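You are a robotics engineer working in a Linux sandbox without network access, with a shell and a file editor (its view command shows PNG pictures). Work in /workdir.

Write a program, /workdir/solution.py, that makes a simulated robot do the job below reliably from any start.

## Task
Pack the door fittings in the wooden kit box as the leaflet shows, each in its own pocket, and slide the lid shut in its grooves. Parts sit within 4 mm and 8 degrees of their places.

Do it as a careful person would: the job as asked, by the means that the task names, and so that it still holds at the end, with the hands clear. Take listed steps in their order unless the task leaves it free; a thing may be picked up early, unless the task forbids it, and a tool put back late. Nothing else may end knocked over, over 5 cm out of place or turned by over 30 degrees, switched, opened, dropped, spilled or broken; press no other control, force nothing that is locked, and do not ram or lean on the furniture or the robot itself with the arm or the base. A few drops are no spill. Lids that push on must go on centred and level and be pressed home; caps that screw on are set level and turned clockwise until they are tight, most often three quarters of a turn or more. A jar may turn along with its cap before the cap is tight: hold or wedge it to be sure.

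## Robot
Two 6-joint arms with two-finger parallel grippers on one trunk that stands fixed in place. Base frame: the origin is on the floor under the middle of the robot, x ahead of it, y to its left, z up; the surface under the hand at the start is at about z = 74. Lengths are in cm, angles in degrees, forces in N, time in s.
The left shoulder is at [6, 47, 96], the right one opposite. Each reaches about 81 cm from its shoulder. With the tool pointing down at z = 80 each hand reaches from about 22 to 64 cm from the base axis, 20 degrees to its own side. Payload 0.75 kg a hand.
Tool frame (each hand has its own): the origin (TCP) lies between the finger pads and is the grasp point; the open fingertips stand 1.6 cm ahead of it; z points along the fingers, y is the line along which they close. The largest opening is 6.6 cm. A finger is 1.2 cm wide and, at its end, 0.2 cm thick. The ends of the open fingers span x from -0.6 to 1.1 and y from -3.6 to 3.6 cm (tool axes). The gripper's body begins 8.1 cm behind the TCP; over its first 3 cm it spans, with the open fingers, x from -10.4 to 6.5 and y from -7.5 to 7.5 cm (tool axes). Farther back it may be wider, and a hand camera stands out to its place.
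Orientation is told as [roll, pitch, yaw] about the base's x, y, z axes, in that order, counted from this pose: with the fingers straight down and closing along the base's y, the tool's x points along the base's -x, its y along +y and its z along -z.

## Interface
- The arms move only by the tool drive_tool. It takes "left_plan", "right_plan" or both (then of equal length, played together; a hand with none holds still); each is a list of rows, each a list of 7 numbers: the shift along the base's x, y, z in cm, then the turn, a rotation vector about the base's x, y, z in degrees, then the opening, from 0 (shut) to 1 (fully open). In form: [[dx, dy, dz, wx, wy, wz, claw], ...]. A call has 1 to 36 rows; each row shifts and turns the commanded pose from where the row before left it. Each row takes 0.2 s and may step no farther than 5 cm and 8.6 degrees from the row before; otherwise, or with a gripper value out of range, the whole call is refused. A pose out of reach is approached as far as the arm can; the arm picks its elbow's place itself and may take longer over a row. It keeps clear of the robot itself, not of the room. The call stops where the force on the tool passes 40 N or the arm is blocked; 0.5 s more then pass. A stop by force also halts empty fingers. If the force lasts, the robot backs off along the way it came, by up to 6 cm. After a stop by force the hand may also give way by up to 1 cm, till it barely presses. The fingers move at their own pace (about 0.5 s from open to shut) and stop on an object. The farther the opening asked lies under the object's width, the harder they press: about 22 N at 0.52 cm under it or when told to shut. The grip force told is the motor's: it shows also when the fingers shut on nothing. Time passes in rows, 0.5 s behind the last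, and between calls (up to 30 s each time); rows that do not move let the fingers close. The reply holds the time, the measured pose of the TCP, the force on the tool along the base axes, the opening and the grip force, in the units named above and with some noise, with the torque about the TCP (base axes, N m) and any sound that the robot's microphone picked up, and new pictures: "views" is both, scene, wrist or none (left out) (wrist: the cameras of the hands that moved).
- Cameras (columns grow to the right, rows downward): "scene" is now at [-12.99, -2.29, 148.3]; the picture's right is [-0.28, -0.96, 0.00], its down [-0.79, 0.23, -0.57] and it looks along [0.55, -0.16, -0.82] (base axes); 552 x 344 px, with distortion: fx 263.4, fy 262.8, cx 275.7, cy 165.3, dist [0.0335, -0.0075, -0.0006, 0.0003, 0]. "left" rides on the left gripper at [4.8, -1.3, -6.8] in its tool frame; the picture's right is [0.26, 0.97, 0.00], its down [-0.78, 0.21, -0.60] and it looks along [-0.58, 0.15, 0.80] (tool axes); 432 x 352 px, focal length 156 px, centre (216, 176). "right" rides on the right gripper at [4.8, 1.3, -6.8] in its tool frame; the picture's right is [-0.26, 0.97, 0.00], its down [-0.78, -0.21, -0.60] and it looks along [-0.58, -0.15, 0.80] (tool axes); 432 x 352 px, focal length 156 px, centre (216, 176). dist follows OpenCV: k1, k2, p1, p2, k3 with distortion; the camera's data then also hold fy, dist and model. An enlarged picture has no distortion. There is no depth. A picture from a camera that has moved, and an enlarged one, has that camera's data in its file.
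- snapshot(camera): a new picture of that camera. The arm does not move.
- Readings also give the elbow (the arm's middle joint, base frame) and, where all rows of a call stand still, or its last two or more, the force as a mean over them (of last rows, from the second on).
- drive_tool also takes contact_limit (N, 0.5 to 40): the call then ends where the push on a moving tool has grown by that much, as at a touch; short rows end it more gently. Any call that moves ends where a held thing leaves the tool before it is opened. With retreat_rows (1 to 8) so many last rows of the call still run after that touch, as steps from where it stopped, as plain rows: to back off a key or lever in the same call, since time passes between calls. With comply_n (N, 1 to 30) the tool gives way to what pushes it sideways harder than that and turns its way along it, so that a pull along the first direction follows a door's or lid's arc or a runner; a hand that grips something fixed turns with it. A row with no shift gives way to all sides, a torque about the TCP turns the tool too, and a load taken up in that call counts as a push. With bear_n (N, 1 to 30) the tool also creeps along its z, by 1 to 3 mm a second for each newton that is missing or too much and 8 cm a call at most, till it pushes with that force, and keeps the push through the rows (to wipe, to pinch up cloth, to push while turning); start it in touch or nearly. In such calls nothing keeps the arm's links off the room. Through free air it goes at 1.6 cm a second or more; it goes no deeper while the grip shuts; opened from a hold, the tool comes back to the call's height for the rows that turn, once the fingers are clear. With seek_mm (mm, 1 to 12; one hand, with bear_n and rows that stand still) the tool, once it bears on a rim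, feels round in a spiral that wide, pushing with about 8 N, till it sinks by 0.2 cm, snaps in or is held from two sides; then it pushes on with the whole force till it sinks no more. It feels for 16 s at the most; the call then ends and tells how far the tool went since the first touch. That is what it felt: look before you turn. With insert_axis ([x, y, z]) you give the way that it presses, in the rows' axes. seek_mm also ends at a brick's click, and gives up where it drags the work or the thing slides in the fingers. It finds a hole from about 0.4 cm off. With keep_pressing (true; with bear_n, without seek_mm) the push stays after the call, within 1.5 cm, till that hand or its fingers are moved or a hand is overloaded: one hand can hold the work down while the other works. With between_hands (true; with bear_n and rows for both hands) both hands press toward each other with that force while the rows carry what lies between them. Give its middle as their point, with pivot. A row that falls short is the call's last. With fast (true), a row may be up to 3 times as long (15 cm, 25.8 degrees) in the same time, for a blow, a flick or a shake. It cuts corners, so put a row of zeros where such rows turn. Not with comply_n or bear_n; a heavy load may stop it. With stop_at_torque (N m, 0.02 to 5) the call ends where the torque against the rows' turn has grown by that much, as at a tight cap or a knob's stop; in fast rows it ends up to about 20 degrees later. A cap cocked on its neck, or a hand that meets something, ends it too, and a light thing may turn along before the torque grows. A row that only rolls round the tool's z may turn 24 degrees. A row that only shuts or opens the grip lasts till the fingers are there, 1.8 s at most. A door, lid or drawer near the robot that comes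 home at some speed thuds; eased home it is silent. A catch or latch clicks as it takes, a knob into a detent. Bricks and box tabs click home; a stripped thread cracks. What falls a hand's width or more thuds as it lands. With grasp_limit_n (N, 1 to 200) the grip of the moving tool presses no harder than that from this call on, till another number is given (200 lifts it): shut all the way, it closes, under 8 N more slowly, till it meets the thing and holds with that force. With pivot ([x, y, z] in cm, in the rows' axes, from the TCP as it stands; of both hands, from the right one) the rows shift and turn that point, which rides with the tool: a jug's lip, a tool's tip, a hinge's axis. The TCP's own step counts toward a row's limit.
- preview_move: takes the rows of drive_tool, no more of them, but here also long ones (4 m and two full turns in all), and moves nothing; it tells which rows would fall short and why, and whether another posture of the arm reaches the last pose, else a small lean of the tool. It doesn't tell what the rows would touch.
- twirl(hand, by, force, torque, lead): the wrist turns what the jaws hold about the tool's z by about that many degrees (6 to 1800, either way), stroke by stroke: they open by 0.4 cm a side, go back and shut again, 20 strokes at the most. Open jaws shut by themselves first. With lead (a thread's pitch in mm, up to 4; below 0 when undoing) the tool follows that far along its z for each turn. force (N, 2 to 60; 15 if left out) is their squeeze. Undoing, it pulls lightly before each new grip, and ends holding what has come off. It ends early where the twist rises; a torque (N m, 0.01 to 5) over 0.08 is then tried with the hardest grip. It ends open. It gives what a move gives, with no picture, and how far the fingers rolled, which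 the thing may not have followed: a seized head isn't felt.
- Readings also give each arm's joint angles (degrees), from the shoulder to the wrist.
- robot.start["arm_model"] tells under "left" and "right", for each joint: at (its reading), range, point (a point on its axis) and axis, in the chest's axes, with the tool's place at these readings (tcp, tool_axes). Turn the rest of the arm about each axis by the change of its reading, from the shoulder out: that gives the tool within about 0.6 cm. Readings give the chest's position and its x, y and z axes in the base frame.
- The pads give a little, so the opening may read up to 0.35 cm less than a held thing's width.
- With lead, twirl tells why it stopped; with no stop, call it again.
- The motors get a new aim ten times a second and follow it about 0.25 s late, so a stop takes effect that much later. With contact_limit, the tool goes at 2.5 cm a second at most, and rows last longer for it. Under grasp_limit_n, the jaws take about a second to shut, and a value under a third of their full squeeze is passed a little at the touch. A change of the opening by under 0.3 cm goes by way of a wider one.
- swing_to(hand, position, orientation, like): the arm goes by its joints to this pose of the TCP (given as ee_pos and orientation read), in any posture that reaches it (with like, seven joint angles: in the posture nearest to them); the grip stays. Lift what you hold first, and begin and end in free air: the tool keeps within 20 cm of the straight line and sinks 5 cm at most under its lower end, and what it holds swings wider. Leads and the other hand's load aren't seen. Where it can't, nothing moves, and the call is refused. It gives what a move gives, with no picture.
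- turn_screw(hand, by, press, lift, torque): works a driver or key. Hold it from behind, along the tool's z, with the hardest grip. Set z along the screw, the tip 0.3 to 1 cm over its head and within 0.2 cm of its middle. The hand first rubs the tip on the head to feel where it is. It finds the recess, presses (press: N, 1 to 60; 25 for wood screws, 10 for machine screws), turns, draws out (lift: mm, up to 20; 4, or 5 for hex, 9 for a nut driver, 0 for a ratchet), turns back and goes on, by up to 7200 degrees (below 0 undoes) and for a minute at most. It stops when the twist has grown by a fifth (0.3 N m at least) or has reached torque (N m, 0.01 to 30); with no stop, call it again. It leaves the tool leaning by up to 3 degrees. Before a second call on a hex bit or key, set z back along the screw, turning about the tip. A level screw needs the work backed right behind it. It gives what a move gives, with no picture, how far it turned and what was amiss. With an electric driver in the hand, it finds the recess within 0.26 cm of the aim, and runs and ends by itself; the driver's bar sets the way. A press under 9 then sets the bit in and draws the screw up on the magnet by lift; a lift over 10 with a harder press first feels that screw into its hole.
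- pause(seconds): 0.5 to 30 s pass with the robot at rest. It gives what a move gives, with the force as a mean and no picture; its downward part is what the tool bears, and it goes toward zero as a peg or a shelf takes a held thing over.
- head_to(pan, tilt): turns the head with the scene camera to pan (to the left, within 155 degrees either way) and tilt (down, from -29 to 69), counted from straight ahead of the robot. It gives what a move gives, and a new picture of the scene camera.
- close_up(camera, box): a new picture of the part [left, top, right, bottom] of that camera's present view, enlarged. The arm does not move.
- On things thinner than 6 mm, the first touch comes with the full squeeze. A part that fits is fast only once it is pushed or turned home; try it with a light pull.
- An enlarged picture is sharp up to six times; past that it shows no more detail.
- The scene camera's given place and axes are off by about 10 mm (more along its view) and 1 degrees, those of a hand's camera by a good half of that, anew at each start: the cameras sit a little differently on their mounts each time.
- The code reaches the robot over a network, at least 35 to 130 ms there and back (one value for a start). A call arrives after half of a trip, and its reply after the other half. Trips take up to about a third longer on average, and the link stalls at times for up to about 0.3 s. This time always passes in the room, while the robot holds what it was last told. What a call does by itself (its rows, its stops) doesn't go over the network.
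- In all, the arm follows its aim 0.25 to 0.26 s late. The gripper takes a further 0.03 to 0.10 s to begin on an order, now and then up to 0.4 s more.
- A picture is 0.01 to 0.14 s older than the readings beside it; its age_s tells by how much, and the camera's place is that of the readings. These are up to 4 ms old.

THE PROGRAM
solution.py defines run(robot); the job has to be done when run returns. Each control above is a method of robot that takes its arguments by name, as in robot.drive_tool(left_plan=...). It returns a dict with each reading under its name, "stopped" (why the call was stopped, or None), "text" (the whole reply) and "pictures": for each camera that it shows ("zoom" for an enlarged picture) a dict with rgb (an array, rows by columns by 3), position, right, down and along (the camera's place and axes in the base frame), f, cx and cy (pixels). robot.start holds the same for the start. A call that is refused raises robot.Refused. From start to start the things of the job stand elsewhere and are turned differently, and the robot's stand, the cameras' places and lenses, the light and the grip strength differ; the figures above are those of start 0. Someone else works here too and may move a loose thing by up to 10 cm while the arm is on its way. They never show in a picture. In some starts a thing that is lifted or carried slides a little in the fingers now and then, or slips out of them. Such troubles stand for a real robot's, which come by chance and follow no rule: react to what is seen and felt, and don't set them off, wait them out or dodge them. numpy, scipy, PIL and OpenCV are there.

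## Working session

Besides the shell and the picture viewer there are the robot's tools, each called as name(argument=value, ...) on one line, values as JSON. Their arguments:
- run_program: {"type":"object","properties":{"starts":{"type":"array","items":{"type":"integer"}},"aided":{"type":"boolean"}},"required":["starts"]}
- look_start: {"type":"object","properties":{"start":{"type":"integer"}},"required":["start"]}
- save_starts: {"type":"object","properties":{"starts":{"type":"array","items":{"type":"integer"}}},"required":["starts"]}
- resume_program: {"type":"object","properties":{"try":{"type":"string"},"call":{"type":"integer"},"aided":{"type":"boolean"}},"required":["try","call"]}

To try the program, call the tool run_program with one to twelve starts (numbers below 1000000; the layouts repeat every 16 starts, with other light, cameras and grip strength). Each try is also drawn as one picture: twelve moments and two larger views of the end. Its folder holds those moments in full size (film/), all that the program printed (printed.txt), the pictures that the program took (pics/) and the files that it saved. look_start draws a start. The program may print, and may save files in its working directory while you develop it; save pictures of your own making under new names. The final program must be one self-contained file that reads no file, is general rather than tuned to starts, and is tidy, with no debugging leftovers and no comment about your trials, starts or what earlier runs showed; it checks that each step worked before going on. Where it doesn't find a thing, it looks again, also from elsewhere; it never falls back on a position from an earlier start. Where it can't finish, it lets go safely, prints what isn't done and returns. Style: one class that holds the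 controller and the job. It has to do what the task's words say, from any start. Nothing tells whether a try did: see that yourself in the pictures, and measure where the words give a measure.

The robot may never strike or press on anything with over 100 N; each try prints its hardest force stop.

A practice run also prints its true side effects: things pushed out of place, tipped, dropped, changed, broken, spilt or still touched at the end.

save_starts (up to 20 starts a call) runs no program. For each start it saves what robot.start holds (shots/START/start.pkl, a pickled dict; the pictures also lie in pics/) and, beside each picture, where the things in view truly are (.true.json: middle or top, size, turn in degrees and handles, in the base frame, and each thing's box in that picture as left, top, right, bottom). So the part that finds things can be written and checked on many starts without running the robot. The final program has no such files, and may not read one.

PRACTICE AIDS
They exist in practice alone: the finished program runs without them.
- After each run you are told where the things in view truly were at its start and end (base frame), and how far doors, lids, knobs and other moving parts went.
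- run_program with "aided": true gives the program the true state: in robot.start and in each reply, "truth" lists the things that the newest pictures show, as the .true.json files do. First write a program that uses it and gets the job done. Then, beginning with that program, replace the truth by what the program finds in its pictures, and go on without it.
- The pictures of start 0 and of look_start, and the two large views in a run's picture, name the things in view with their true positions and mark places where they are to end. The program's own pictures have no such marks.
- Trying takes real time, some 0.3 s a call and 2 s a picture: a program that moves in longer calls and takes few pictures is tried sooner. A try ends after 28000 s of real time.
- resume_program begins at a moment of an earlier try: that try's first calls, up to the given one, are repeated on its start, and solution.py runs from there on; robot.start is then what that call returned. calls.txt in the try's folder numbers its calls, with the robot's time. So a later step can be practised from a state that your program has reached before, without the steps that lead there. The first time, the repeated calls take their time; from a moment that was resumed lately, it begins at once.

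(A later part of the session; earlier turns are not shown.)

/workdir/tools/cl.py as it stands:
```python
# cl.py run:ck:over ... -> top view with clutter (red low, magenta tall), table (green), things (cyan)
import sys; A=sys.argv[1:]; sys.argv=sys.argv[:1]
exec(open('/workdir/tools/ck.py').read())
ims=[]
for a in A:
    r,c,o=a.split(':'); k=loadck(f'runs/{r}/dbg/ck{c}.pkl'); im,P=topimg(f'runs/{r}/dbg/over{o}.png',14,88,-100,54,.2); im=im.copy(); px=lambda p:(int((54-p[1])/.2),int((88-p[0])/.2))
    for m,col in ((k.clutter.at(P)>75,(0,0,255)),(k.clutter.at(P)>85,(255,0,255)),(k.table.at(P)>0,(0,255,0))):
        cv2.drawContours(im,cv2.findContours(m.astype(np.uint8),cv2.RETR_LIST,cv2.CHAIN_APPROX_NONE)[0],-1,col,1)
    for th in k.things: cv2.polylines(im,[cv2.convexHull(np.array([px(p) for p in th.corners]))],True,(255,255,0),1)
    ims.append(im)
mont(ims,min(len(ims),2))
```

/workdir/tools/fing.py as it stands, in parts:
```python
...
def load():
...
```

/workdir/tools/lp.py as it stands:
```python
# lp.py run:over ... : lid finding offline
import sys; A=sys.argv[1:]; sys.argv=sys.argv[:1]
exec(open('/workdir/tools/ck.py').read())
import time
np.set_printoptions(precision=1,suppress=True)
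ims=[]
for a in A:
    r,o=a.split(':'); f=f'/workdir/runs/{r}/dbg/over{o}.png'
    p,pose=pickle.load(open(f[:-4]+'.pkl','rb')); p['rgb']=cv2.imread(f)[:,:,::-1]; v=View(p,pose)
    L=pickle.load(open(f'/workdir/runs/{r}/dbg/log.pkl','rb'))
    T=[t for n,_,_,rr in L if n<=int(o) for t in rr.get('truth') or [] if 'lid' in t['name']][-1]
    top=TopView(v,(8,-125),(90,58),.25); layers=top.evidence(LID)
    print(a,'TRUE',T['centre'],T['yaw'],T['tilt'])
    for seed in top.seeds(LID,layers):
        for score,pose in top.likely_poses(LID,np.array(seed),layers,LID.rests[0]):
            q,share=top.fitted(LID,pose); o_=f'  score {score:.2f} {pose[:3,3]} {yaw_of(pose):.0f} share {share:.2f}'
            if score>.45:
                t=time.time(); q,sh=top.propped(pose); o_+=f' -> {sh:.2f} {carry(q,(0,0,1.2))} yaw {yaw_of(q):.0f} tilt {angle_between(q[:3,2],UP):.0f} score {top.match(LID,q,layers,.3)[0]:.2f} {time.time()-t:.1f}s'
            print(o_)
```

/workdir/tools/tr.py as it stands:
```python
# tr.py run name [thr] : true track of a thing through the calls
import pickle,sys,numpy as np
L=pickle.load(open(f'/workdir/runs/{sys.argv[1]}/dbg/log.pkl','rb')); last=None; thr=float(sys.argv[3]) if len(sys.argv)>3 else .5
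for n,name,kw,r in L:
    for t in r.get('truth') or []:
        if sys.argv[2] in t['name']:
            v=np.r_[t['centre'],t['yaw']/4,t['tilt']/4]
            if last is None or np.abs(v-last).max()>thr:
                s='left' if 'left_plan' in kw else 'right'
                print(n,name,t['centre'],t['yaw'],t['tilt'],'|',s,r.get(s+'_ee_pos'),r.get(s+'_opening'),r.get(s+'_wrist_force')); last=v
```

run_program(starts=[55,62,61,65,73,74,60,70], aided=true)

```text
start 55: the program ran to its end; ended at 1128 s after 498 calls; force stops 0; side effects: none; picture: runs/034_start55/film.png
truly, at the start (base frame, cm): wooden kit box middle [58.0, 6.4, 77.4], turned -87.0 degrees; sliding lid middle [35.6, 1.2, 75.2], turned -89.0 degrees; wall spacer middle [30.9, 39.8, 75.9], turned -24.0 degrees; wall spacer middle [34.7, 28.6, 75.9], turned 160.0 degrees; wall spacer middle [33.5, 21.2, 75.9], turned 99.0 degrees; wall spacer middle [39.7, 38.4, 75.9], turned 169.0 degrees; coach screw middle [63.4, 30.8, 74.6], turned 143.0 degrees; coach screw middle [52.2, 41.4, 74.6], turned 82.0 degrees; coach screw middle [40.6, 29.7, 74.6], turned 175.0 degrees; coach screw middle [42.4, 42.8, 74.6], turned -86.0 degrees; track stop middle [56.3, -15.3, 75.8], turned 52.0 degrees; track stop middle [63.8, -18.8, 75.8], turned 162.0 degrees; anti-jump disc middle [49.0, -33.3, 74.9], turned -35.0 degrees; anti-jump disc middle [35.3, -22.4, 74.9], turned 7.0 degrees; floor guide middle [46.6, -17.5, 75.7], turned -179.0 degrees; wax pot middle [41.3, -26.3, 76.3], turned 165.0 degrees
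truly, at the end (base frame, cm): wooden kit box middle [49.1, -7.4, 77.4], turned -91.0 degrees; sliding lid middle [48.7, -7.3, 80.8], turned -91.0 degrees; wall spacer middle [54.5, -10.1, 76.5], turned -145.0 degrees; wall spacer middle [54.7, -0.9, 76.5], turned 132.0 degrees; wall spacer middle [54.6, -5.4, 76.5], turned 109.0 degrees; wall spacer middle [54.8, 3.8, 76.5], turned 29.0 degrees; coach screw middle [45.6, -1.1, 76.0], turned -91.0 degrees; coach screw middle [45.5, -3.9, 76.0], turned -91.0 degrees; coach screw middle [45.6, 1.7, 76.0], turned -91.0 degrees; track stop middle [49.3, -10.0, 76.4], turned -91.0 degrees; track stop middle [49.1, -17.2, 76.4], turned 89.0 degrees; anti-jump disc middle [43.7, -13.5, 76.1], turned -2.0 degrees; anti-jump disc middle [43.7, -8.4, 76.1], turned 6.0 degrees; wax pot middle [54.2, -17.5, 76.9], turned 41.0 degrees

start 62: the program ran to its end; ended at 1119 s after 463 calls; force stops 0; side effects: none; picture: runs/034_start62/film.png
truly, at the start (base frame, cm): wooden kit box middle [58.8, -9.5, 77.4], turned -84.0 degrees; sliding lid middle [37.3, -6.2, 75.2], turned -90.0 degrees; wall spacer middle [39.4, 13.0, 75.9], turned 75.0 degrees; wall spacer middle [41.1, 20.1, 75.9], turned -44.0 degrees; wall spacer middle [28.3, 13.6, 75.9], turned 14.0 degrees; wall spacer middle [39.6, 30.4, 75.9], turned -162.0 degrees; coach screw middle [50.7, 31.8, 74.6], turned -83.0 degrees; coach screw middle [59.8, 20.6, 74.6], turned -5.0 degrees; coach screw middle [34.0, 23.1, 74.6], turned -128.0 degrees; coach screw middle [53.2, 17.4, 76.0], turned -90.0 degrees; track stop middle [33.3, -30.6, 75.8], turned 100.0 degrees; track stop middle [48.1, -40.6, 75.8], turned -49.0 degrees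; anti-jump disc middle [31.7, -41.2, 74.9], turned -166.0 degrees; anti-jump disc middle [40.0, -41.5, 74.9], turned -161.0 degrees; floor guide middle [49.8, -32.0, 75.7], turned -103.0 degrees; wax pot middle [68.5, -32.3, 76.3], turned 64.0 degrees
truly, at the end (base frame, cm): wooden kit box middle [48.9, -7.8, 77.4], turned -88.0 degrees; sliding lid middle [48.5, -7.8, 80.8], turned 92.0 degrees; wall spacer middle [54.5, -10.2, 76.5], turned 121.0 degrees; wall spacer middle [54.1, -1.1, 76.5], turned -88.0 degrees; wall spacer middle [54.2, -5.6, 76.5], turned -98.0 degrees; coach screw middle [44.9, -1.8, 76.0], turned -88.0 degrees; coach screw middle [45.0, -4.5, 76.0], turned -88.0 degrees; coach screw middle [44.7, 3.9, 76.0], turned -88.0 degrees; coach screw middle [44.8, 1.1, 76.0], turned -88.0 degrees; track stop middle [49.4, -17.8, 76.4], turned 92.0 degrees; track stop middle [49.2, -10.4, 76.4], turned -88.0 degrees; anti-jump disc middle [43.5, -9.2, 76.1], turned 134.0 degrees; anti-jump disc middle [43.7, -14.3, 76.1], turned -156.0 degrees; floor guide middle [44.0, -19.2, 76.3], turned 92.0 degrees; wax pot middle [54.5, -17.6, 76.9], turned -18.0 degrees

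start 61: the program ran to its end; ended at 988 s after 480 calls; force stops 0; side effects: none; picture: runs/034_start61/film.png
truly, at the start (base frame, cm): wooden kit box middle [54.8, 6.8, 77.4], turned -95.0 degrees; sliding lid middle [32.5, 5.1, 75.2], turned -87.0 degrees; wall spacer middle [26.7, 24.8, 75.9], turned -16.0 degrees; wall spacer middle [26.7, 33.0, 75.9], turned -55.0 degrees; wall spacer middle [32.6, 26.5, 75.9], turned -110.0 degrees; wall spacer middle [26.8, 39.0, 75.9], turned -61.0 degrees; coach screw middle [48.2, 42.6, 76.0], turned -90.0 degrees; coach screw middle [37.5, 38.3, 74.6], turned -87.0 degrees; coach screw middle [55.8, 36.5, 74.6], turned 160.0 degrees; coach screw middle [42.6, 29.7, 74.6], turned -126.0 degrees; track stop middle [41.7, -28.8, 75.8], turned -48.0 degrees; track stop middle [50.1, -14.1, 75.8], turned -121.0 degrees; anti-jump disc middle [29.6, -28.0, 74.9], turned 158.0 degrees; anti-jump disc middle [70.1, -19.8, 74.9], turned -106.0 degrees; floor guide middle [41.2, -17.7, 75.7], turned 92.0 degrees; wax pot middle [28.0, -19.4, 76.3], turned 145.0 degrees
truly, at the end (base frame, cm): wooden kit box middle [48.8, -0.7, 77.4], turned -89.0 degrees; sliding lid middle [42.1, -4.5, 81.6], turned 89.0 degrees; wall spacer middle [54.2, 1.3, 76.5], turned -15.0 degrees; wall spacer middle [54.3, 10.5, 76.5], turned 168.0 degrees; wall spacer middle [54.2, 6.0, 76.5], turned -136.0 degrees; wall spacer middle [54.2, -3.3, 76.5], turned -159.0 degrees; coach screw middle [45.1, 5.5, 76.0], turned -89.0 degrees; coach screw middle [44.9, 11.0, 76.0], turned -90.0 degrees; coach screw middle [45.2, 2.6, 76.0], turned -90.0 degrees; track stop middle [49.0, -3.5, 76.4], turned -90.0 degrees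; track stop middle [49.1, -10.6, 76.4], turned 91.0 degrees; anti-jump disc middle [43.5, -2.1, 76.1], turned -170.0 degrees; anti-jump disc middle [43.6, -7.0, 76.1], turned 57.0 degrees; floor guide middle [43.6, -12.1, 76.3], turned 91.0 degrees; wax pot middle [54.1, -10.8, 76.9], turned -164.0 degrees; screw rest middle [48.3, 37.8, 75.0], turned -90.0 degrees
Not done: the lid is not shut. Still to be packed: nothing.
Last trouble: there is no way to grip the box.

start 65: the program ran to its end; ended at 1227 s after 549 calls; force stops 0; side effects: none; picture: runs/034_start65/film.png
truly, at the start (base frame, cm): wooden kit box middle [61.1, -4.4, 77.4], turned 88.0 degrees; sliding lid middle [36.2, -4.5, 75.2], turned -89.0 degrees; wall spacer middle [33.6, 21.5, 75.9], turned 154.0 degrees; wall spacer middle [43.5, 19.3, 75.9], turned -159.0 degrees; wall spacer middle [30.0, 15.2, 75.9], turned -120.0 degrees; wall spacer middle [43.0, 13.7, 75.9], turned -45.0 degrees; coach screw middle [33.9, 26.9, 74.6], turned -97.0 degrees; coach screw middle [62.2, 20.8, 74.6], turned -103.0 degrees; coach screw middle [49.0, 32.7, 74.6], turned -79.0 degrees; coach screw middle [61.3, 13.4, 74.6], turned -86.0 degrees; track stop middle [52.4, -30.0, 75.8], turned -150.0 degrees; track stop middle [61.0, -37.4, 75.8], turned 142.0 degrees; anti-jump disc middle [46.0, -33.1, 74.9], turned 157.0 degrees; anti-jump disc middle [65.0, -29.3, 74.9], turned -58.0 degrees; floor guide middle [50.9, -23.9, 75.7], turned 114.0 degrees; wax pot middle [37.0, -32.5, 76.3], turned -146.0 degrees
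truly, at the end (base frame, cm): wooden kit box middle [34.2, -8.4, 77.4], turned 87.0 degrees; sliding lid middle [34.7, -8.6, 80.8], turned 87.0 degrees; wall spacer middle [28.3, -14.6, 76.5], turned -158.0 degrees; wall spacer middle [28.6, -10.2, 76.5], turned 125.0 degrees; wall spacer middle [28.1, -19.4, 76.5], turned 33.0 degrees; wall spacer middle [28.9, -5.4, 76.5], turned 49.0 degrees; coach screw middle [37.3, -20.5, 76.0], turned 87.0 degrees; coach screw middle [37.6, -12.0, 76.0], turned 87.0 degrees; track stop middle [34.6, 1.4, 76.4], turned -94.0 degrees; track stop middle [34.1, -5.8, 76.4], turned 87.0 degrees; anti-jump disc middle [39.5, -7.6, 76.1], turned 176.0 degrees; anti-jump disc middle [39.8, -2.5, 76.1], turned -27.0 degrees; floor guide middle [40.1, 2.5, 76.3], turned -93.0 degrees; wax pot middle [29.5, 1.8, 76.9], turned -84.0 degrees

start 73: the program ran to its end; ended at 1002 s after 449 calls; force stops 0; side effects: none; picture: runs/034_start73/film.png
truly, at the start (base frame, cm): wooden kit box middle [58.2, 7.2, 77.4], turned -92.0 degrees; sliding lid middle [36.7, 5.4, 75.2], turned -90.0 degrees; wall spacer middle [30.9, 37.7, 75.9], turned 80.0 degrees; wall spacer middle [32.4, 31.0, 75.9], turned -169.0 degrees; wall spacer middle [64.1, 25.8, 75.9], turned -176.0 degrees; wall spacer middle [44.1, 37.8, 75.9], turned -133.0 degrees; coach screw middle [53.0, 40.0, 76.0], turned -92.0 degrees; coach screw middle [60.0, 38.9, 74.6], turned -171.0 degrees; coach screw middle [42.2, 25.7, 74.6], turned -44.0 degrees; coach screw middle [63.1, 31.2, 74.6], turned 79.0 degrees; track stop middle [72.9, -17.4, 75.8], turned -11.0 degrees; track stop middle [45.0, -19.6, 75.8], turned -51.0 degrees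; anti-jump disc middle [55.3, -12.2, 74.9], turned -39.0 degrees; anti-jump disc middle [61.0, -31.5, 74.9], turned 88.0 degrees; floor guide middle [56.8, -22.0, 75.7], turned 39.0 degrees; wax pot middle [44.5, -32.0, 76.3], turned -101.0 degrees
truly, at the end (base frame, cm): wooden kit box middle [48.4, -7.9, 77.4], turned -91.0 degrees; sliding lid middle [48.0, -7.8, 80.8], turned -91.0 degrees; wall spacer middle [53.8, -5.9, 76.5], turned 70.0 degrees; wall spacer middle [54.0, 3.3, 76.5], turned 46.0 degrees; wall spacer middle [53.9, -10.5, 76.5], turned 172.0 degrees; wall spacer middle [54.0, -1.3, 76.5], turned -161.0 degrees; coach screw middle [44.8, -1.7, 76.0], turned -90.0 degrees; coach screw middle [44.8, 4.0, 76.0], turned -91.0 degrees; coach screw middle [44.8, -4.5, 76.0], turned -91.0 degrees; track stop middle [48.5, -17.8, 76.4], turned 90.0 degrees; track stop middle [48.6, -10.6, 76.4], turned -90.0 degrees; anti-jump disc middle [42.9, -14.2, 76.1], turned -177.0 degrees; anti-jump disc middle [43.1, -9.0, 76.1], turned 108.0 degrees; floor guide middle [43.1, -19.1, 76.3], turned -91.0 degrees; wax pot middle [53.7, -17.9, 76.9], turned -36.0 degrees

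start 74: the program ran to its end; ended at 1369 s after 600 calls; force stops 0; side effects: none; picture: runs/034_start74/film.png
truly, at the start (base frame, cm): wooden kit box middle [59.6, 6.9, 77.4], turned -96.0 degrees; sliding lid middle [36.5, 7.3, 75.2], turned -90.0 degrees; wall spacer middle [31.1, 40.8, 75.9], turned -1.0 degrees; wall spacer middle [44.7, 35.6, 75.9], turned 11.0 degrees; wall spacer middle [44.0, 29.2, 75.9], turned -8.0 degrees; wall spacer middle [37.0, 25.5, 75.9], turned 27.0 degrees; coach screw middle [31.3, 27.2, 74.6], turned -3.0 degrees; coach screw middle [55.3, 41.7, 74.6], turned 86.0 degrees; coach screw middle [35.0, 34.3, 74.6], turned -76.0 degrees; coach screw middle [61.5, 31.3, 74.6], turned -49.0 degrees; track stop middle [53.0, -13.5, 75.8], turned -121.0 degrees; track stop middle [68.7, -18.1, 75.8], turned -11.0 degrees; anti-jump disc middle [44.4, -29.8, 74.9], turned -13.0 degrees; anti-jump disc middle [42.5, -17.9, 74.9], turned -13.0 degrees; floor guide middle [51.8, -23.4, 75.7], turned 158.0 degrees; wax pot middle [36.5, -12.0, 76.3], turned 153.0 degrees
truly, at the end (base frame, cm): wooden kit box middle [49.1, -8.9, 77.4], turned -90.0 degrees; sliding lid middle [48.6, -8.8, 80.8], turned 90.0 degrees; wall spacer middle [54.6, -11.4, 76.5], turned -111.0 degrees; wall spacer middle [54.5, -2.1, 76.5], turned -16.0 degrees; wall spacer middle [54.6, 2.4, 76.5], turned -149.0 degrees; wall spacer middle [54.5, -6.8, 76.5], turned 32.0 degrees; coach screw middle [45.4, -2.6, 76.0], turned 90.0 degrees; coach screw middle [45.5, -5.4, 76.0], turned -90.0 degrees; track stop middle [49.3, -11.5, 76.4], turned -90.0 degrees; track stop middle [49.3, -18.7, 76.4], turned 90.0 degrees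; anti-jump disc middle [43.7, -15.2, 76.1], turned 0.0 degrees; anti-jump disc middle [43.8, -10.0, 76.1], turned -104.0 degrees; floor guide middle [43.9, -20.1, 76.3], turned 90.0 degrees; wax pot middle [54.5, -18.8, 76.9], turned 33.0 degrees

start 60: the program ran to its end; ended at 1998 s after 810 calls; force stops 0; side effects: kit disc0 on the floor; kit disc1 on the floor; picture: runs/034_start60/film.png
truly, at the start (base frame, cm): wooden kit box middle [59.5, -11.7, 77.4], turned -83.0 degrees; sliding lid middle [36.9, -10.7, 75.2], turned -91.0 degrees; wall spacer middle [35.2, 16.1, 75.9], turned 121.0 degrees; wall spacer middle [30.9, 9.8, 75.9], turned 144.0 degrees; wall spacer middle [47.3, 22.8, 75.9], turned 111.0 degrees; wall spacer middle [41.3, 8.7, 75.9], turned 110.0 degrees; coach screw middle [38.6, 23.6, 74.6], turned 89.0 degrees; coach screw middle [42.6, 15.1, 74.6], turned 70.0 degrees; coach screw middle [67.3, 12.3, 74.6], turned -48.0 degrees; coach screw middle [46.0, 27.8, 74.6], turned -88.0 degrees; track stop middle [55.8, -34.9, 75.8], turned -31.0 degrees; track stop middle [63.6, -40.8, 75.8], turned -102.0 degrees; anti-jump disc middle [49.3, -42.9, 74.9], turned 127.0 degrees; anti-jump disc middle [31.5, -31.3, 74.9], turned -99.0 degrees; floor guide middle [37.5, -47.1, 75.7], turned 168.0 degrees; wax pot middle [41.3, -40.8, 76.3], turned 0.0 degrees
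truly, at the end (base frame, cm): wooden kit box middle [35.1, -9.1, 77.4], turned -90.0 degrees; sliding lid middle [30.8, -48.8, 75.2], turned 102.0 degrees; wall spacer middle [40.6, 2.1, 76.5], turned -24.0 degrees; wall spacer middle [40.6, -7.1, 76.5], turned 62.0 degrees; wall spacer middle [40.6, -2.5, 76.5], turned 51.0 degrees; wall spacer middle [40.6, -11.6, 76.5], turned 161.0 degrees; coach screw middle [31.4, -2.9, 76.0], turned -90.0 degrees; coach screw middle [31.4, 2.8, 76.0], turned -90.0 degrees; coach screw middle [67.5, 9.6, 74.6], turned -29.0 degrees; coach screw middle [31.4, -0.1, 76.0], turned -91.0 degrees; track stop middle [35.2, -11.8, 76.4], turned -90.0 degrees; track stop middle [35.3, -19.0, 76.4], turned 90.0 degrees; floor guide middle [29.9, -20.3, 76.3], turned 90.0 degrees; wax pot middle [40.2, -19.1, 76.9], turned 74.0 degrees
Not done: the lid is not shut. Still to be packed: 1 x coach screw, 2 x anti-jump disc.
Last trouble: the coach screw is not where it was.

start 70: the program ran to its end; ended at 1115 s after 466 calls; force stops 0; side effects: none; picture: runs/034_start70/film.png
truly, at the start (base frame, cm): wooden kit box middle [54.5, -0.3, 77.4], turned -93.0 degrees; sliding lid middle [32.6, -4.1, 75.2], turned -95.0 degrees; wall spacer middle [32.5, 36.4, 75.9], turned -34.0 degrees; wall spacer middle [36.0, 27.3, 75.9], turned 162.0 degrees; wall spacer middle [40.2, 19.2, 75.9], turned -92.0 degrees; wall spacer middle [32.7, 21.5, 75.9], turned -146.0 degrees; coach screw middle [27.5, 21.1, 74.6], turned 174.0 degrees; coach screw middle [58.6, 29.8, 74.6], turned -85.0 degrees; coach screw middle [51.6, 35.2, 74.6], turned 90.0 degrees; coach screw middle [57.8, 22.9, 74.6], turned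 150.0 degrees; track stop middle [58.7, -20.7, 75.8], turned 113.0 degrees; track stop middle [52.5, -38.5, 75.8], turned -114.0 degrees; anti-jump disc middle [37.0, -36.3, 74.9], turned -81.0 degrees; anti-jump disc middle [26.1, -34.1, 74.9], turned -26.0 degrees; floor guide middle [41.1, -29.4, 75.7], turned -84.0 degrees; wax pot middle [60.3, -33.5, 76.3], turned -171.0 degrees
truly, at the end (base frame, cm): wooden kit box middle [47.8, -6.9, 77.4], turned -88.0 degrees; sliding lid middle [47.4, -6.8, 80.8], turned -88.0 degrees; wall spacer middle [53.4, -9.2, 76.5], turned -108.0 degrees; wall spacer middle [53.2, -4.7, 76.5], turned -162.0 degrees; coach screw middle [43.8, 2.0, 76.0], turned -88.0 degrees; coach screw middle [43.9, -0.8, 76.0], turned -88.0 degrees; coach screw middle [44.0, -3.6, 76.0], turned -88.0 degrees; coach screw middle [43.8, 4.8, 76.0], turned -88.0 degrees; track stop middle [48.3, -16.7, 76.4], turned 92.0 degrees; track stop middle [48.1, -9.6, 76.4], turned -89.0 degrees; anti-jump disc middle [42.5, -8.3, 76.1], turned -57.0 degrees; anti-jump disc middle [42.8, -13.3, 76.1], turned 2.0 degrees; floor guide middle [43.0, -18.3, 76.3], turned -89.0 degrees; wax pot middle [53.4, -16.6, 76.9], turned -87.0 degrees; nylon wheel middle [29.0, -90.5, 74.9], turned -90.0 degrees
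```

```bash
cd /workdir; for s in 55 62 61 65 73 74 60 70; do echo "== $s"; grep -E 'DROP|TROUBLE|Error' runs/034_start$s/out.txt | grep -v 'on purpose' | cut -c1-150 | head -14; done
```

```text
== 55
[36 150] TROUBLE the anti-jump disc is not where it was in ['move_aside', 'take', 'examine', 'sight']
[58 210] DROP lid [ 51.71 -30.02  84.49]
[81 278] DROP lid [44.57 -4.86 85.65]
[202 556] DROP floor guide [ 31.67 -23.87  84.04]
[446 991] DROP lid [37.39 -3.44 84.43]
[467 1047] TROUBLE the lid is not where it was in ['close_lid', 'take', 'examine', 'sight']
== 62
[67 224] DROP lid [ 50.45 -24.41  83.96]
[77 256] TROUBLE the lid is not where it was in ['make_room', 'take', 'examine', 'sight']
[89 292] DROP lid [ 47.26 -28.84  86.29]
[104 354] TROUBLE stopped in row 8 (right hand): the held thing left the tool; the commanded pose is now the measured one in ['g', 'set_down', 'travel
[228 655] DROP anti-jump disc [ 27.73 -36.84  83.45]
[432 1042] DROP lid [36.   -9.95 84.61]
== 61
[57 203] DROP lid [ 40.93 -29.83  84.38]
[70 242] DROP lid [ 46.97 -20.17  87.35]
[104 332] TROUBLE the coach screw is not where it was in ['pack', 'take', 'examine', 'sight']
[190 504] DROP floor guide [ 24.22 -25.34  84.46]
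[426 924] DROP lid [42.   -4.02 84.58]
[436 938] TROUBLE there is no way to grip the box in ['close_lid', 'close_lid', 'shift_box', 'take']
[443 952] TROUBLE there is no way to grip the box in ['close_lid', 'close_lid', 'shift_box', 'take']
[450 958] TROUBLE there is no way to grip the box in ['close_lid', 'close_lid', 'shift_box', 'take']
[457 964] TROUBLE there is no way to grip the box in ['close_lid', 'close_lid', 'shift_box', 'take']
[464 970] TROUBLE there is no way to grip the box in ['close_lid', 'close_lid', 'shift_box', 'take']
[471 976] TROUBLE there is no way to grip the box in ['close_lid', 'close_lid', 'shift_box', 'take']
[478 982] TROUBLE there is no way to grip the box in ['close_lid', 'close_lid', 'shift_box', 'take']
== 65
[47 174] DROP lid [ 49.07 -13.44  84.46]
[62 216] DROP lid [ 52.17 -18.57  88.31]
[162 467] DROP coach screw [ 28.59 -49.51  82.71]
[279 741] TROUBLE the floor guide lies badly in the fingers in ['insert', 'insert', 'insert', 'aim_at']
[511 1151] DROP lid [ 58.58 -14.59  84.57]
== 73
[39 160] DROP lid [ 47.49 -12.21  84.15]
[54 202] DROP lid [49.56 -9.68 88.95]
[208 526] DROP anti-jump disc [ 35.32 -37.39  83.39]
[401 875] DROP lid [36.29 -8.42 84.45]
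[419 926] TROUBLE the lid is not where it was in ['close_lid', 'take', 'examine', 'sight']
== 74
[39 174] DROP lid [49.32  0.28 84.63]
[54 221] DROP lid [47.48  0.29 88.41]
[150 434] TROUBLE stopped in row 18 (left hand): the held thing left the tool; the commanded pose is now the measured one in ['insert', 'insert', 'tra
[161 465] TROUBLE the wax pot is not where it was in ['move_aside', 'take', 'examine', 'sight']
[172 494] TROUBLE the coach screw is not where it was in ['move_aside', 'take', 'examine', 'sight']
[190 532] TROUBLE there is no way to grip the coach screw in ['make_room', 'make_room', 'move_aside', 'take']
[195 548] TROUBLE there is no way to touch the coach screw in ['g', 'drag', 'g', 'plan_drag']
[204 560] TROUBLE there is no way to grip the coach screw in ['make_room', 'make_room', 'move_aside', 'take']
[208 573] TROUBLE there is no way to touch the coach screw in ['g', 'drag', 'g', 'plan_drag']
[298 764] DROP anti-jump disc [ 33.7  -29.69  83.48]
[524 1175] DROP lid [39.15 -8.96 84.5 ]
[543 1228] TROUBLE the lid is not where it was in ['close_lid', 'take', 'examine', 'sight']
[566 1294] TROUBLE the box is not where it was in ['lead_lid', 'g', 'watch_lid', 'measure']
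== 60
[47 174] DROP lid [ 52.64 -26.11  84.63]
[60 210] DROP lid [ 46.75 -29.8   86.62]
[141 397] TROUBLE there is no way to grip the coach screw in ['persist', 'pack', 'pack', 'take']
[159 447] TROUBLE the fingers do not get round the coach screw in ['pack', 'take', 'g', 'grip']
[168 462] TROUBLE there is no way to grip the coach screw in ['persist', 'pack', 'pack', 'take']
[184 502] TROUBLE there is no way to grip the coach screw in ['persist', 'pack', 'pack', 'take']
[200 541] TROUBLE there is no way to grip the coach screw in ['persist', 'pack', 'pack', 'take']
[217 580] TROUBLE there is no way to grip the coach screw in ['persist', 'pack', 'pack', 'take']
[232 618] TROUBLE there is no way to grip the coach screw in ['persist', 'pack', 'pack', 'take']
[247 655] TROUBLE there is no way to grip the coach screw in ['persist', 'pack', 'pack', 'take']
[251 670] TROUBLE there is no way to touch the coach screw in ['g', 'drag', 'g', 'plan_drag']
[295 752] DROP anti-jump disc [ 28.18 -48.17  83.52]
[315 810] TROUBLE a anti-jump disc is not to be found in ['persist', 'pack', 'pack', 'next_part']
[333 860] TROUBLE a anti-jump disc is not to be found in ['persist', 'pack', 'pack', 'next_part']
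== 70
[44 180] TROUBLE the floor guide is not where it was in ['take', 'examine', 'sight_neighbours', 'sight']
[56 210] DROP lid [44.32 -8.57 84.48]
[71 260] DROP lid [49.37 -3.9  88.15]
[97 376] TROUBLE the box is not where it was in ['shift_box', 'take', 'examine', 'sight']
[123 445] TROUBLE the coach screw is not where it was in ['take', 'examine', 'sight_neighbours', 'sight']
[209 638] DROP floor guide [ 23.7  -30.8   84.28]
[435 1040] DROP lid [ 36.75 -11.37  84.73]
```

```bash
cd /workdir && grep -vE '  fit |search .* lacking 0|settle|sits|sink' runs/034_start60/out.txt | sed -n '/^\[141 /,/^\[260 /p' | grep -v -E 'stock|recover|CK' | cut -c1-170 | head -44; ls runs/034_start60/dbg | grep -E '^(ck|over).*(png|pkl)' | grep -v 'over.*pkl' | tr '\n' ' '; python3 - <<'E'
import pickle,numpy as np
L=pickle.load(open('/workdir/runs/034_start60/dbg/log.pkl','rb')); last=None
for n,name,kw,r in L[:300]:
    for t in r.get('truth') or []:
        if 'screw' in t['name'] and t['centre'][0]>55 and 'rest' not in t['name']:
            v=np.r_[t['centre'],t['yaw']/5]
            if last is None or np.abs(v-last).max()>.3: print(n,t['centre'],t['yaw'],t['tilt']); last=v
E
python3 tools/cl.py 034_start60:141:$(ls runs/034_start60/dbg | grep -E 'over.*png' | sed 's/over//;s/.png//' | sort -n | awk '$1<=141' | tail -1)
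```

```text
[141 397]   inspect coach screw seated True TRUE [ 0.06 -0.07  0.  ] yaw 0 tilt 0
[141 397] TROUBLE there is no way to grip the coach screw in ['persist', 'pack', 'pack', 'take']
[145 408]   plan_drag [65.7  10.75 76.59] tilt 34 way [-3.9  -2.25  0.  ] [0. 0. 0.]
[149 421]   drag coach screw [67.74 11.74 74.59]
[149 421]   free_up coach screw [67.74 11.74 74.59]
[159 447] TROUBLE the fingers do not get round the coach screw in ['pack', 'take', 'g', 'grip']
[168 462] TROUBLE there is no way to grip the coach screw in ['persist', 'pack', 'pack', 'take']
[172 477]   plan_drag [65.29  8.99 76.48] tilt 43 way [-3.9  -2.25  0.  ] [0. 0. 0.]
[177 491]   drag coach screw [67.36 10.29 74.59]
[177 491]   free_up coach screw [67.36 10.29 74.59]
[184 502] TROUBLE there is no way to grip the coach screw in ['persist', 'pack', 'pack', 'take']
[188 516]   plan_drag [65.49  8.58 76.48] tilt 42 way [-3.9  -2.25  0.  ] [0. 0. 0.]
[193 530]   drag coach screw [67.44  9.96 74.59]
[193 530]   free_up coach screw [67.44  9.96 74.59]
[200 541] TROUBLE there is no way to grip the coach screw in ['persist', 'pack', 'pack', 'take']
[204 556]   plan_drag [65.46  8.38 76.48] tilt 42 way [-2.17  1.25  0.  ] [5.21 8.54 0.  ]
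[210 570]   drag coach screw [67.2   9.66 74.59]
[210 570]   free_up coach screw [67.2   9.66 74.59]
[217 580] TROUBLE there is no way to grip the coach screw in ['persist', 'pack', 'pack', 'take']
[221 595]   plan_drag [65.84  7.9  76.48] tilt 43 way [-2.17  1.25  0.  ] [0. 0. 0.]
[225 607]   drag coach screw [67.58  9.18 74.59]
[225 607]   free_up coach screw [67.58  9.18 74.59]
[232 618] TROUBLE there is no way to grip the coach screw in ['persist', 'pack', 'pack', 'take']
[236 633]   plan_drag [65.93  7.84 76.48] tilt 43 way [-2.17  1.25  0.  ] [0. 0. 0.]
[240 645]   drag coach screw [67.69  9.1  74.59]
[240 645]   free_up coach screw [67.69  9.1  74.59]
[247 655] TROUBLE there is no way to grip the coach screw in ['persist', 'pack', 'pack', 'take']
[251 670] TROUBLE there is no way to touch the coach screw in ['g', 'drag', 'g', 'plan_drag']
ck107.pkl ck124.pkl ck141.pkl ck156.pkl ck168.pkl ck184.pkl ck200.pkl ck217.pkl ck232.pkl ck247.pkl ck260.pkl ck290.pkl ck305.pkl ck323.pkl ck34.pkl ck341.pkl ck359.pkl ck382.pkl ck400.pkl ck418.pkl ck441.pkl ck459.pkl ck477.pkl ck495.pkl ck513.pkl ck531.pkl ck549.pkl ck56.pkl ck564.pkl ck576.pkl ck591.pkl ck626.pkl ck643.pkl ck660.pkl ck678.pkl ck69.pkl ck695.pkl ck715.pkl ck736.pkl ck749.pkl ck762.pkl ck777.pkl ck790.pkl ck801.pkl ck89.pkl over156.png over168.png over184.png over200.png over217.png over232.png over247.png over260.png over305.png over323.png over34.png over341.png over359.png over382.png over400.png over418.png over441.png over459.png over477.png over495.png over513.png over531.png over549.png over56.png over564.png over576.png over591.png over69.png over7.png over749.png over762.png over777.png over790.png over801.png over89.png 1 [67.3, 12.3, 74.6] -48.0 2
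148 [66.6, 11.1, 74.6] -42.0 2
159 [66.9, 11.0, 74.6] -40.0 2
176 [67.1, 10.6, 74.6] -37.0 2
192 [67.0, 10.0, 74.6] -32.0 2
224 [67.3, 9.8, 74.6] -30.0 2
```

View /tmp/a.png

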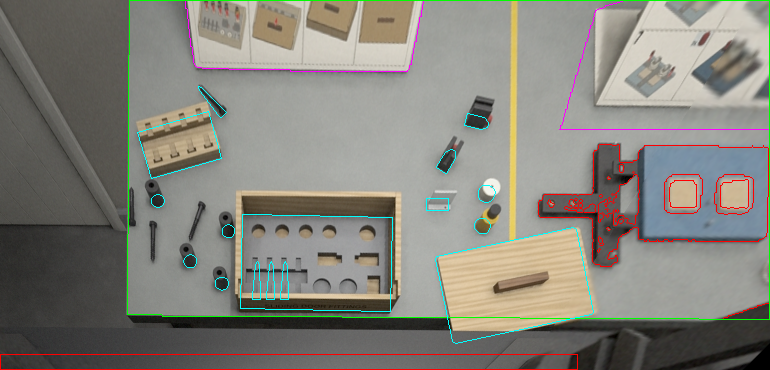

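```bash
cd /workdir && grep -H -E "drag|free_up" runs/0{28,29,30,31,32,34}_*/out.txt | grep -v 034_start60 | grep -v TROUBLE | cut -c6-170; grep -E "grip coach" runs/029_start12/out.txt runs/031_start44/out.txt | cut -c1-170; python3 - <<'E'
import pickle,numpy as np
L=pickle.load(open('/workdir/runs/034_start60/dbg/log.pkl','rb'))
for n,name,kw,r in L[144:150]+L[172:178]:
    print(n,name,len(kw.get('left_plan',[])),r.get('left_ee_pos'),r.get('left_orientation'),r.get('left_wrist_force'),r.get('left_opening'),np.round(np.sum(kw.get('left_plan',[[0]*7]),0)[:3],2))
E
```

```text
029_start12/out.txt:[129 318]   plan_drag [65.82 10.94 76.58] tilt 34 way [-3.9  -2.25  0.  ]
029_start12/out.txt:[133 331]   drag coach screw [67.85 11.95 74.59]
029_start12/out.txt:[133 331]   free_up coach screw [67.85 11.95 74.59]
031_start44/out.txt:[168 431]   plan_drag [65.56 10.69 76.47] tilt 42 way [-3.9  -2.25  0.  ]
031_start44/out.txt:[173 445]   drag coach screw [67.8  11.84 74.59]
031_start44/out.txt:[173 445]   free_up coach screw [67.8  11.84 74.59]
031_start44/out.txt:[184 471]   plan_drag [65.52  9.6  76.47] tilt 43 way [-3.9  -2.25  0.  ]
031_start44/out.txt:[189 485]   drag coach screw [67.63 10.87 74.59]
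031_start44/out.txt:[189 485]   free_up coach screw [67.63 10.87 74.59]
runs/029_start12/out.txt:[78 221]   grip coach screw at [48.23 12.17 74.59] left cost 5.9 tilt 20 final True op 1.9->0.79 held-plan [ 0.24  0.    0.16  0.    0.71 -0.  ]
runs/029_start12/out.txt:[95 254]   grip coach screw at [46.59 27.52 74.59] left cost 1.1 tilt 7 final True op 2.5->0.79 held-plan [0.1  0.   0.1  0.   0.14 0.  ]
runs/029_start12/out.txt:[112 285]   grip coach screw at [39.15 23.28 74.59] left cost 0.4 tilt 2 final True op 2.5->0.79 held-plan [-0.    0.    0.05  0.   -0.06  0.  ]
runs/029_start12/out.txt:[145 360]   grip coach screw at [67.   10.85 74.59] left cost 36.9 tilt 38 final False op 1.5->0.77 held-plan [-0.11  0.    0.08 -0.   -0.07  0. 
runs/029_start12/out.txt:[155 383]   grip coach screw at [31.49 22.85 74.59] left cost 1.8 tilt 7 final True op 2.5->0.79 held-plan [ 0.04  0.   -0.04  0.   -0.11  0.  ]
runs/031_start44/out.txt:[67 217]   grip coach screw at [43.11 14.78 74.59] left cost 5.8 tilt 20 final True op 1.9->0.8 held-plan [ 0.35  0.    0.12 -0.    0.83 -0.  ]
runs/031_start44/out.txt:[83 262]   grip coach screw at [30.8   2.96 76.03] right cost 6.7 tilt 24 final True op 1.6->0.8 held-plan [ 0.05  0.   -0.02 -0.   -0.13 -0.  ]
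runs/031_start44/out.txt:[107 312]   grip coach screw at [46.51 27.49 74.59] left cost 0.4 tilt 2 final True op 2.5->0.8 held-plan [-0.07  0.    0.01  0.   -0.09  0.  ]
runs/031_start44/out.txt:[124 343]   grip coach screw at [39.1  23.31 74.59] left cost 1.2 tilt 2 final True op 2.5->0.8 held-plan [-0.03  0.   -0.03  0.    0.02  0.  ]
runs/031_start44/out.txt:[138 372]   grip coach screw at [31.89 -2.67 76.28] left cost 0.7 tilt 5 final True op 2.5->0.8 held-plan [ 0.04  0.   -0.19  0.    0.31  0.  ]
runs/031_start44/out.txt:[201 515]   grip coach screw at [64.15  8.83 74.59] left cost 22.0 tilt 35 final False op 1.7->0.77 held-plan [0.08 0.   0.13 0.   0.09 0.  ]
runs/031_start44/out.txt:[211 534]   grip coach screw at [42.02 19.37 74.59] left cost 1.3 tilt 7 final True op 2.5->0.8 held-plan [-0.06  0.   -0.1   0.   -0.04  0.  ]
runs/031_start44/out.txt:[227 573]   grip coach screw at [31.71 -5.77 76.59] right cost 0.9 tilt 8 final True op 2.5->0.8 held-plan [0.02 0.   0.01 0.   0.17 0.  ]
145 close_up 0 None None None None [0 0 0]
146 drive_tool 15 [65.55, 11.8, 80.14] [0.3, -31.9, -30.3] [2.7, -1.5, 4.6] 0.0 [-2.62 -1.04  1.24]
147 drive_tool 6 [65.7, 11.82, 76.53] [-0.2, -32.2, -29.8] [-14.1, 7.2, 4.9] 0.0 [ 0.51 -0.06 -3.05]
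148 drive_tool 15 [61.81, 9.67, 75.57] [0.7, -31.7, -30.4] [22.1, -14.7, -7.7] 0.0 [-3.71 -2.66  1.52]
149 drive_tool 6 [61.74, 9.51, 83.46] [0.5, -31.5, -30.7] [-1.2, -0.4, -6.9] 0.0 [-0.1   0.17  8.34]
150 drive_tool 13 [54.35, 16.28, 89.69] [-1.1, 1.9, -34.0] [-14.0, 8.3, -3.4] 6.58 [-7.93  7.17  3.64]
173 drive_tool 17 [65.5, 10.35, 80.18] [1.7, -41.0, -16.2] [3.9, -2.3, 4.3] 0.0 [-2.09 -0.93  1.69]
174 drive_tool 6 [65.58, 10.3, 76.51] [1.5, -41.3, -15.9] [-18.7, 13.8, 7.2] 0.0 [ 0.36 -0.15 -3.25]
175 drive_tool 2 [65.59, 10.28, 76.52] [1.2, -41.7, -16.2] [18.6, -14.8, -7.3] 0.0 [ 0.16 -0.21  2.14]
176 drive_tool 15 [61.62, 8.36, 75.47] [2.4, -41.0, -16.5] [12.7, -9.6, -7.7] 0.0 [-3.9  -2.18 -0.86]
177 drive_tool 6 [61.52, 8.39, 83.23] [2.8, -39.9, -16.7] [5.1, -4.0, -6.4] 0.0 [-0.18  0.33  8.34]
178 drive_tool 16 [53.88, 15.13, 90.63] [-1.7, 0.9, -34.7] [-23.9, 14.7, -3.4] 6.59 [-8.05  7.15  4.49]
```

```bash
cd /workdir && for a in "55 44[6-9]\|4[5-7][0-9]" "73 40[1-9]\|4[12][0-9]" "74 52[4-9]\|5[3-6][0-9]" "62 6[7-9]\|7[0-9]"; do set -- $a; echo == $1; grep "^\[\($2\) " runs/034_start$1/out.txt | grep -vE 'search .* lacking 0|settle|CK|recover' | cut -c1-150 | head -30; done 2>&1 | head -90
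```

```text
== 55
[446 991] DROP lid [37.39 -3.44 84.43]
[447 992] TROUBLE dropped on purpose in ['close_lid', 'close_lid', 'thread_lid', 'fall']
[456 1005] stock box:0.3 lid:0.3 lacking []
[458 1030]     fit 458_710_box 0.77 364 [-0.02  0.01  0.17  0.27  0.01  0.19]
[462 1037]   grip box at [48.28 -2.52 74.  ] right cost 12.8 tilt 50 final True op 2.6->0.87 held-plan [-0.09  0.    0.01  0.    0.11  0.  ]
[466 1042]     fit 466_711_box 0.83 428 [ 0.06  0.51  0.21 -0.14  0.43 -1.74]
[467 1047]     fit 467_712_lid 0.06 14 [-0.15  0.07 -0.03  0.2  -0.01 -0.35]
[467 1047]     fit 467_713_lid 0.17 44 [ 1.44  0.41  0.46 -5.36 14.05 -0.5 ]
[467 1047] TROUBLE the lid is not where it was in ['close_lid', 'take', 'examine', 'sight']
[476 1061] stock box:0.4 lid:0.3 lacking []
[478 1084]     fit 478_761_lid 0.90 226 [-0.01 -0.12  0.05 -0.06  0.05 -0.07]
== 73
[401 875] DROP lid [36.29 -8.42 84.45]
[402 876] TROUBLE dropped on purpose in ['close_lid', 'close_lid', 'thread_lid', 'fall']
[410 886] stock box:0.6 lid:0.8 lacking []
[412 910]     fit 412_602_box 0.83 353 [-0.09 -0.07  0.06  0.3   0.1   0.18]
[414 915]   grip box at [47.99 -2.24 74.  ] right cost 12.2 tilt 50 final True op 2.6->0.87 held-plan [0.11 0.   0.04 0.   0.56 0.  ]
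[418 921]     fit 418_603_box 0.81 416 [ 0.06  0.34  0.1   0.12  0.48 -1.83]
[419 926]     fit 419_604_lid 0.11 27 [ 1.28 -0.32  0.16 -0.09  0.    0.15]
[419 926]     fit 419_605_lid 0.25 64 [-0.78  0.11 -2.24 -2.61  4.38  0.31]
[419 926] TROUBLE the lid is not where it was in ['close_lid', 'take', 'examine', 'sight']
[428 939] stock box:0.5 lid:0.4 lacking []
== 74
[524 1175] DROP lid [39.15 -8.96 84.5 ]
[525 1176] TROUBLE dropped on purpose in ['close_lid', 'close_lid', 'thread_lid', 'fall']
[534 1188] stock box:0.2 lid:0.3 lacking []
[536 1213]     fit 536_859_box 0.85 360 [-0.04 -0.11 -0.02  0.26  0.08  0.07]
[538 1217]   grip box at [48.5  -3.16 74.  ] right cost 12.1 tilt 50 final True op 2.6->0.86 held-plan [ 0.04  0.    0.2   0.   -0.01  0.  ]
[542 1223]     fit 542_860_box 0.83 364 [ 0.11  0.24 -0.01  0.23  0.02 -1.5 ]
[543 1228]     fit 543_861_lid 0.12 25 [ 0.91 -0.36  0.21 -0.42 -0.03  0.4 ]
[543 1228]     fit 543_862_lid 0.39 96 [-0.04 -0.35 -1.65 -2.07 14.76 -0.87]
[543 1228] TROUBLE the lid is not where it was in ['close_lid', 'take', 'examine', 'sight']
[553 1260] stock box:0.1 lid:0.3 lacking []
[554 1271]     fit 554_959_lid 0.83 180 [-0.01 -0.    0.02  1.09 -1.27  0.07]
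[556 1275]   grip lid at [ 28.47 -10.99  75.53] right cost 6.1 tilt 22 final True op 2.3->1.54 held-plan [0.21 0.   0.1  0.   0.54 0.  ]
[557 1280]     fit 557_960_lid 0.22 37 [-0.01  0.   -0.01  0.08  0.04 -0.02]
[557 1280]     fit 557_961_lid 0.82 130 [-0.01  0.28 -0.09 10.58 -1.06  0.01]
[558 1280]     fit 558_962_lid 0.94 149 [ 0.03  0.04 -0.    0.04 -0.16  0.18]
[558 1280]     fit 558_963_box 1.00 72 [ 0.09  0.12  0.    0.   -0.   -0.14]
[558 1280]   watch_lid nose [ 0.   -1.67  0.69] rot [ 0.81 10.11  0.17] box [48.86 -8.12] -91.0 TRUE [ 0.15 -1.6   0.53] 180.0 10
[560 1283]     fit 560_964_lid 0.98 117 [ 0.06 -0.01 -0.    0.19 -0.09 -0.15]
[560 1283]     fit 560_965_box 1.00 217 [-0.01 -0.03  0.   -0.   -0.    0.03]
[560 1283]   watch_lid nose [-0.34 -1.26  0.66] rot [0.38 0.53 3.42] box [48.85 -8.16] -91.0 TRUE [ 0.14 -1.2   0.63] 183.0 0
[562 1287]     fit 562_966_lid 0.77 228 [ 0.04  0.05 -0.    0.1  -0.22  0.16]
[562 1287]     fit 562_967_box 1.00 113 [ 0.01 -0.01 -0.    0.    0.   -0.01]
[562 1287]   watch_lid nose [0.04 1.51 0.57] rot [ 0.06 -0.15  0.83] box [48.87 -8.17] -91.0 TRUE [0.09 1.6  0.53] 180.0 0
[564 1291]     fit 564_968_lid 0.73 207 [ 0.03  0.05 -0.    0.07 -0.3  -0.05]
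[564 1291]     fit 564_969_box 1.00 61 [-0.02 -0.03 -0.   -0.    0.    0.14]
[564 1291]   watch_lid nose [-0.11  4.75 -0.01] rot [-1.16 -0.05 -0.05] box [48.85 -8.2 ] -90.9 TRUE [-0.07  4.9   0.23] 180.0 1
[566 1294]     fit 566_970_lid 0.68 169 [ 0.03 -0.81 -0.   -0.   -0.    1.37]
[566 1294]     fit 566_971_box 1.00 22 [ 0.2  -0.48 -0.    0.    0.    1.21]
[566 1294] TROUBLE the box is not where it was in ['lead_lid', 'g', 'watch_lid', 'measure']
[568 1300]   lid_spot [ 30.5 -33. ] -78 inland 6.2 room 1.8
== 62
[67 224] DROP lid [ 50.45 -24.41  83.96]
[68 225] TROUBLE dropped on purpose in ['make_room', 'make_room', 'set_down', 'fall']
[76 235] stock box:1.1 spacer:0.5 spacer:0.5 spacer:0.2 spacer:0.6 screw:0.9 pot:1.6[ 67.47 -33.47  76.3 ] disc:1.1 screw:0.4 stop:1.2 stop:1.4 disc:1
[76 235] stock box:1.1 spacer:0.5 spacer:0.5 spacer:0.2 spacer:0.6 screw:0.9 pot:1.6[ 67.47 -33.47  76.3 ] disc:1.1 screw:0.4 stop:1.2 stop:1.4 disc:1
[76 235]   lid_spot [ 31. -43.] -90 inland 8.0 room 2.1
[77 256]     fit 077_268_lid 0.08 19 [ 0.12 -0.25 -0.09 -0.18 -0.1   0.33]
[77 256]     fit 077_269_lid 0.36 89 [-0.37 -0.22 -1.88 -3.49 17.86 -0.74]
[77 256] TROUBLE the lid is not where it was in ['make_room', 'take', 'examine', 'sight']
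```

```bash
cd /workdir && python3 tools/lp.py 034_start62:76 034_start62:85 2>&1 | grep -v "share 0.[0-3]" | cut -c1-150;  python3 tools/tr.py 034_start62 lid | head; ls runs/034_start62/dbg | grep over.*png | tr '\n' ' '; grep -h "stock" runs/034_start62/out.txt | head -3 | cut -c1-260
```

```text
034_start62:76 TRUE [44.5, -22.8, 79.1] -88.0 27
  score 0.65 [ 45.2 -23.8  74. ] 90 share 0.43 -> 0.83 [ 43.6 -23.3  79.2] yaw 91 tilt 27 score 0.88 3.3s
034_start62:85 TRUE [39.8, -23.9, 77.1] -89.0 9
1 drive_tool [37.3, -6.2, 75.2] -90.0 0 | left [20.1, 47.99, 105.8] 6.6 [8.7, -0.7, 3.9]
67 drive_tool [51.2, -24.0, 85.0] -105.0 1 | right [51.18, -23.53, 86.38] 1.53 [16.2, 10.0, -4.5]
68 drive_tool [44.5, -22.8, 79.1] -88.0 27 | right [51.2, -23.61, 86.49] 4.53 [-4.0, -0.8, -4.0]
77 drive_tool [39.8, -23.9, 77.1] -89.0 9 | right [43.13, -20.11, 84.13] 6.6 [0.8, 0.1, 5.5]
89 drive_tool [48.0, -28.4, 87.4] -81.0 10 | right [47.72, -27.61, 89.01] 1.53 [-11.5, -6.1, -0.9]
90 drive_tool [43.4, -28.8, 78.9] -92.0 25 | right [47.77, -27.56, 89.15] 4.53 [-6.3, -3.4, -3.5]
104 drive_tool [43.0, -28.1, 78.7] -90.0 24 | right [42.66, -26.26, 90.69] 0.0 [-1.7, -0.2, -0.4]
118 drive_tool [32.2, -43.0, 85.6] -88.0 1 | right [32.44, -41.62, 86.94] 1.53 [11.4, 5.2, -6.4]
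119 drive_tool [32.1, -42.9, 75.3] -88.0 0 | right [32.1, -41.03, 76.42] 1.53 [2.8, 0.4, 6.4]
431 drive_tool [29.3, -8.1, 81.6] -88.0 0 | right [28.74, -7.49, 82.68] 1.53 [0.8, 1.3, 3.8]
over112.png over135.png over238.png over34.png over441.png over7.png over76.png over85.png over98.png [34 121] stock lid:0.6 box:1.1 spacer:0.5 spacer:0.5 spacer:0.2 spacer:0.6 screw:0.9 pot:1.6[ 67.47 -33.47  76.3 ] disc:1.3 screw:0.4 stop:1.1 stop:1.4 disc:1.4 screw:0.9 guide:1.3 screw:0.9 lacking []
[76 235] stock box:1.1 spacer:0.5 spacer:0.5 spacer:0.2 spacer:0.6 screw:0.9 pot:1.6[ 67.47 -33.47  76.3 ] disc:1.1 screw:0.4 stop:1.2 stop:1.4 disc:1.1 screw:0.9 guide:1.3 screw:0.9 lid:0.6 lacking []
[76 235] stock box:1.1 spacer:0.5 spacer:0.5 spacer:0.2 spacer:0.6 screw:0.9 pot:1.6[ 67.47 -33.47  76.3 ] disc:1.1 screw:0.4 stop:1.2 stop:1.4 disc:1.1 screw:0.9 guide:1.3 screw:0.9 lid:0.6 lacking []
```

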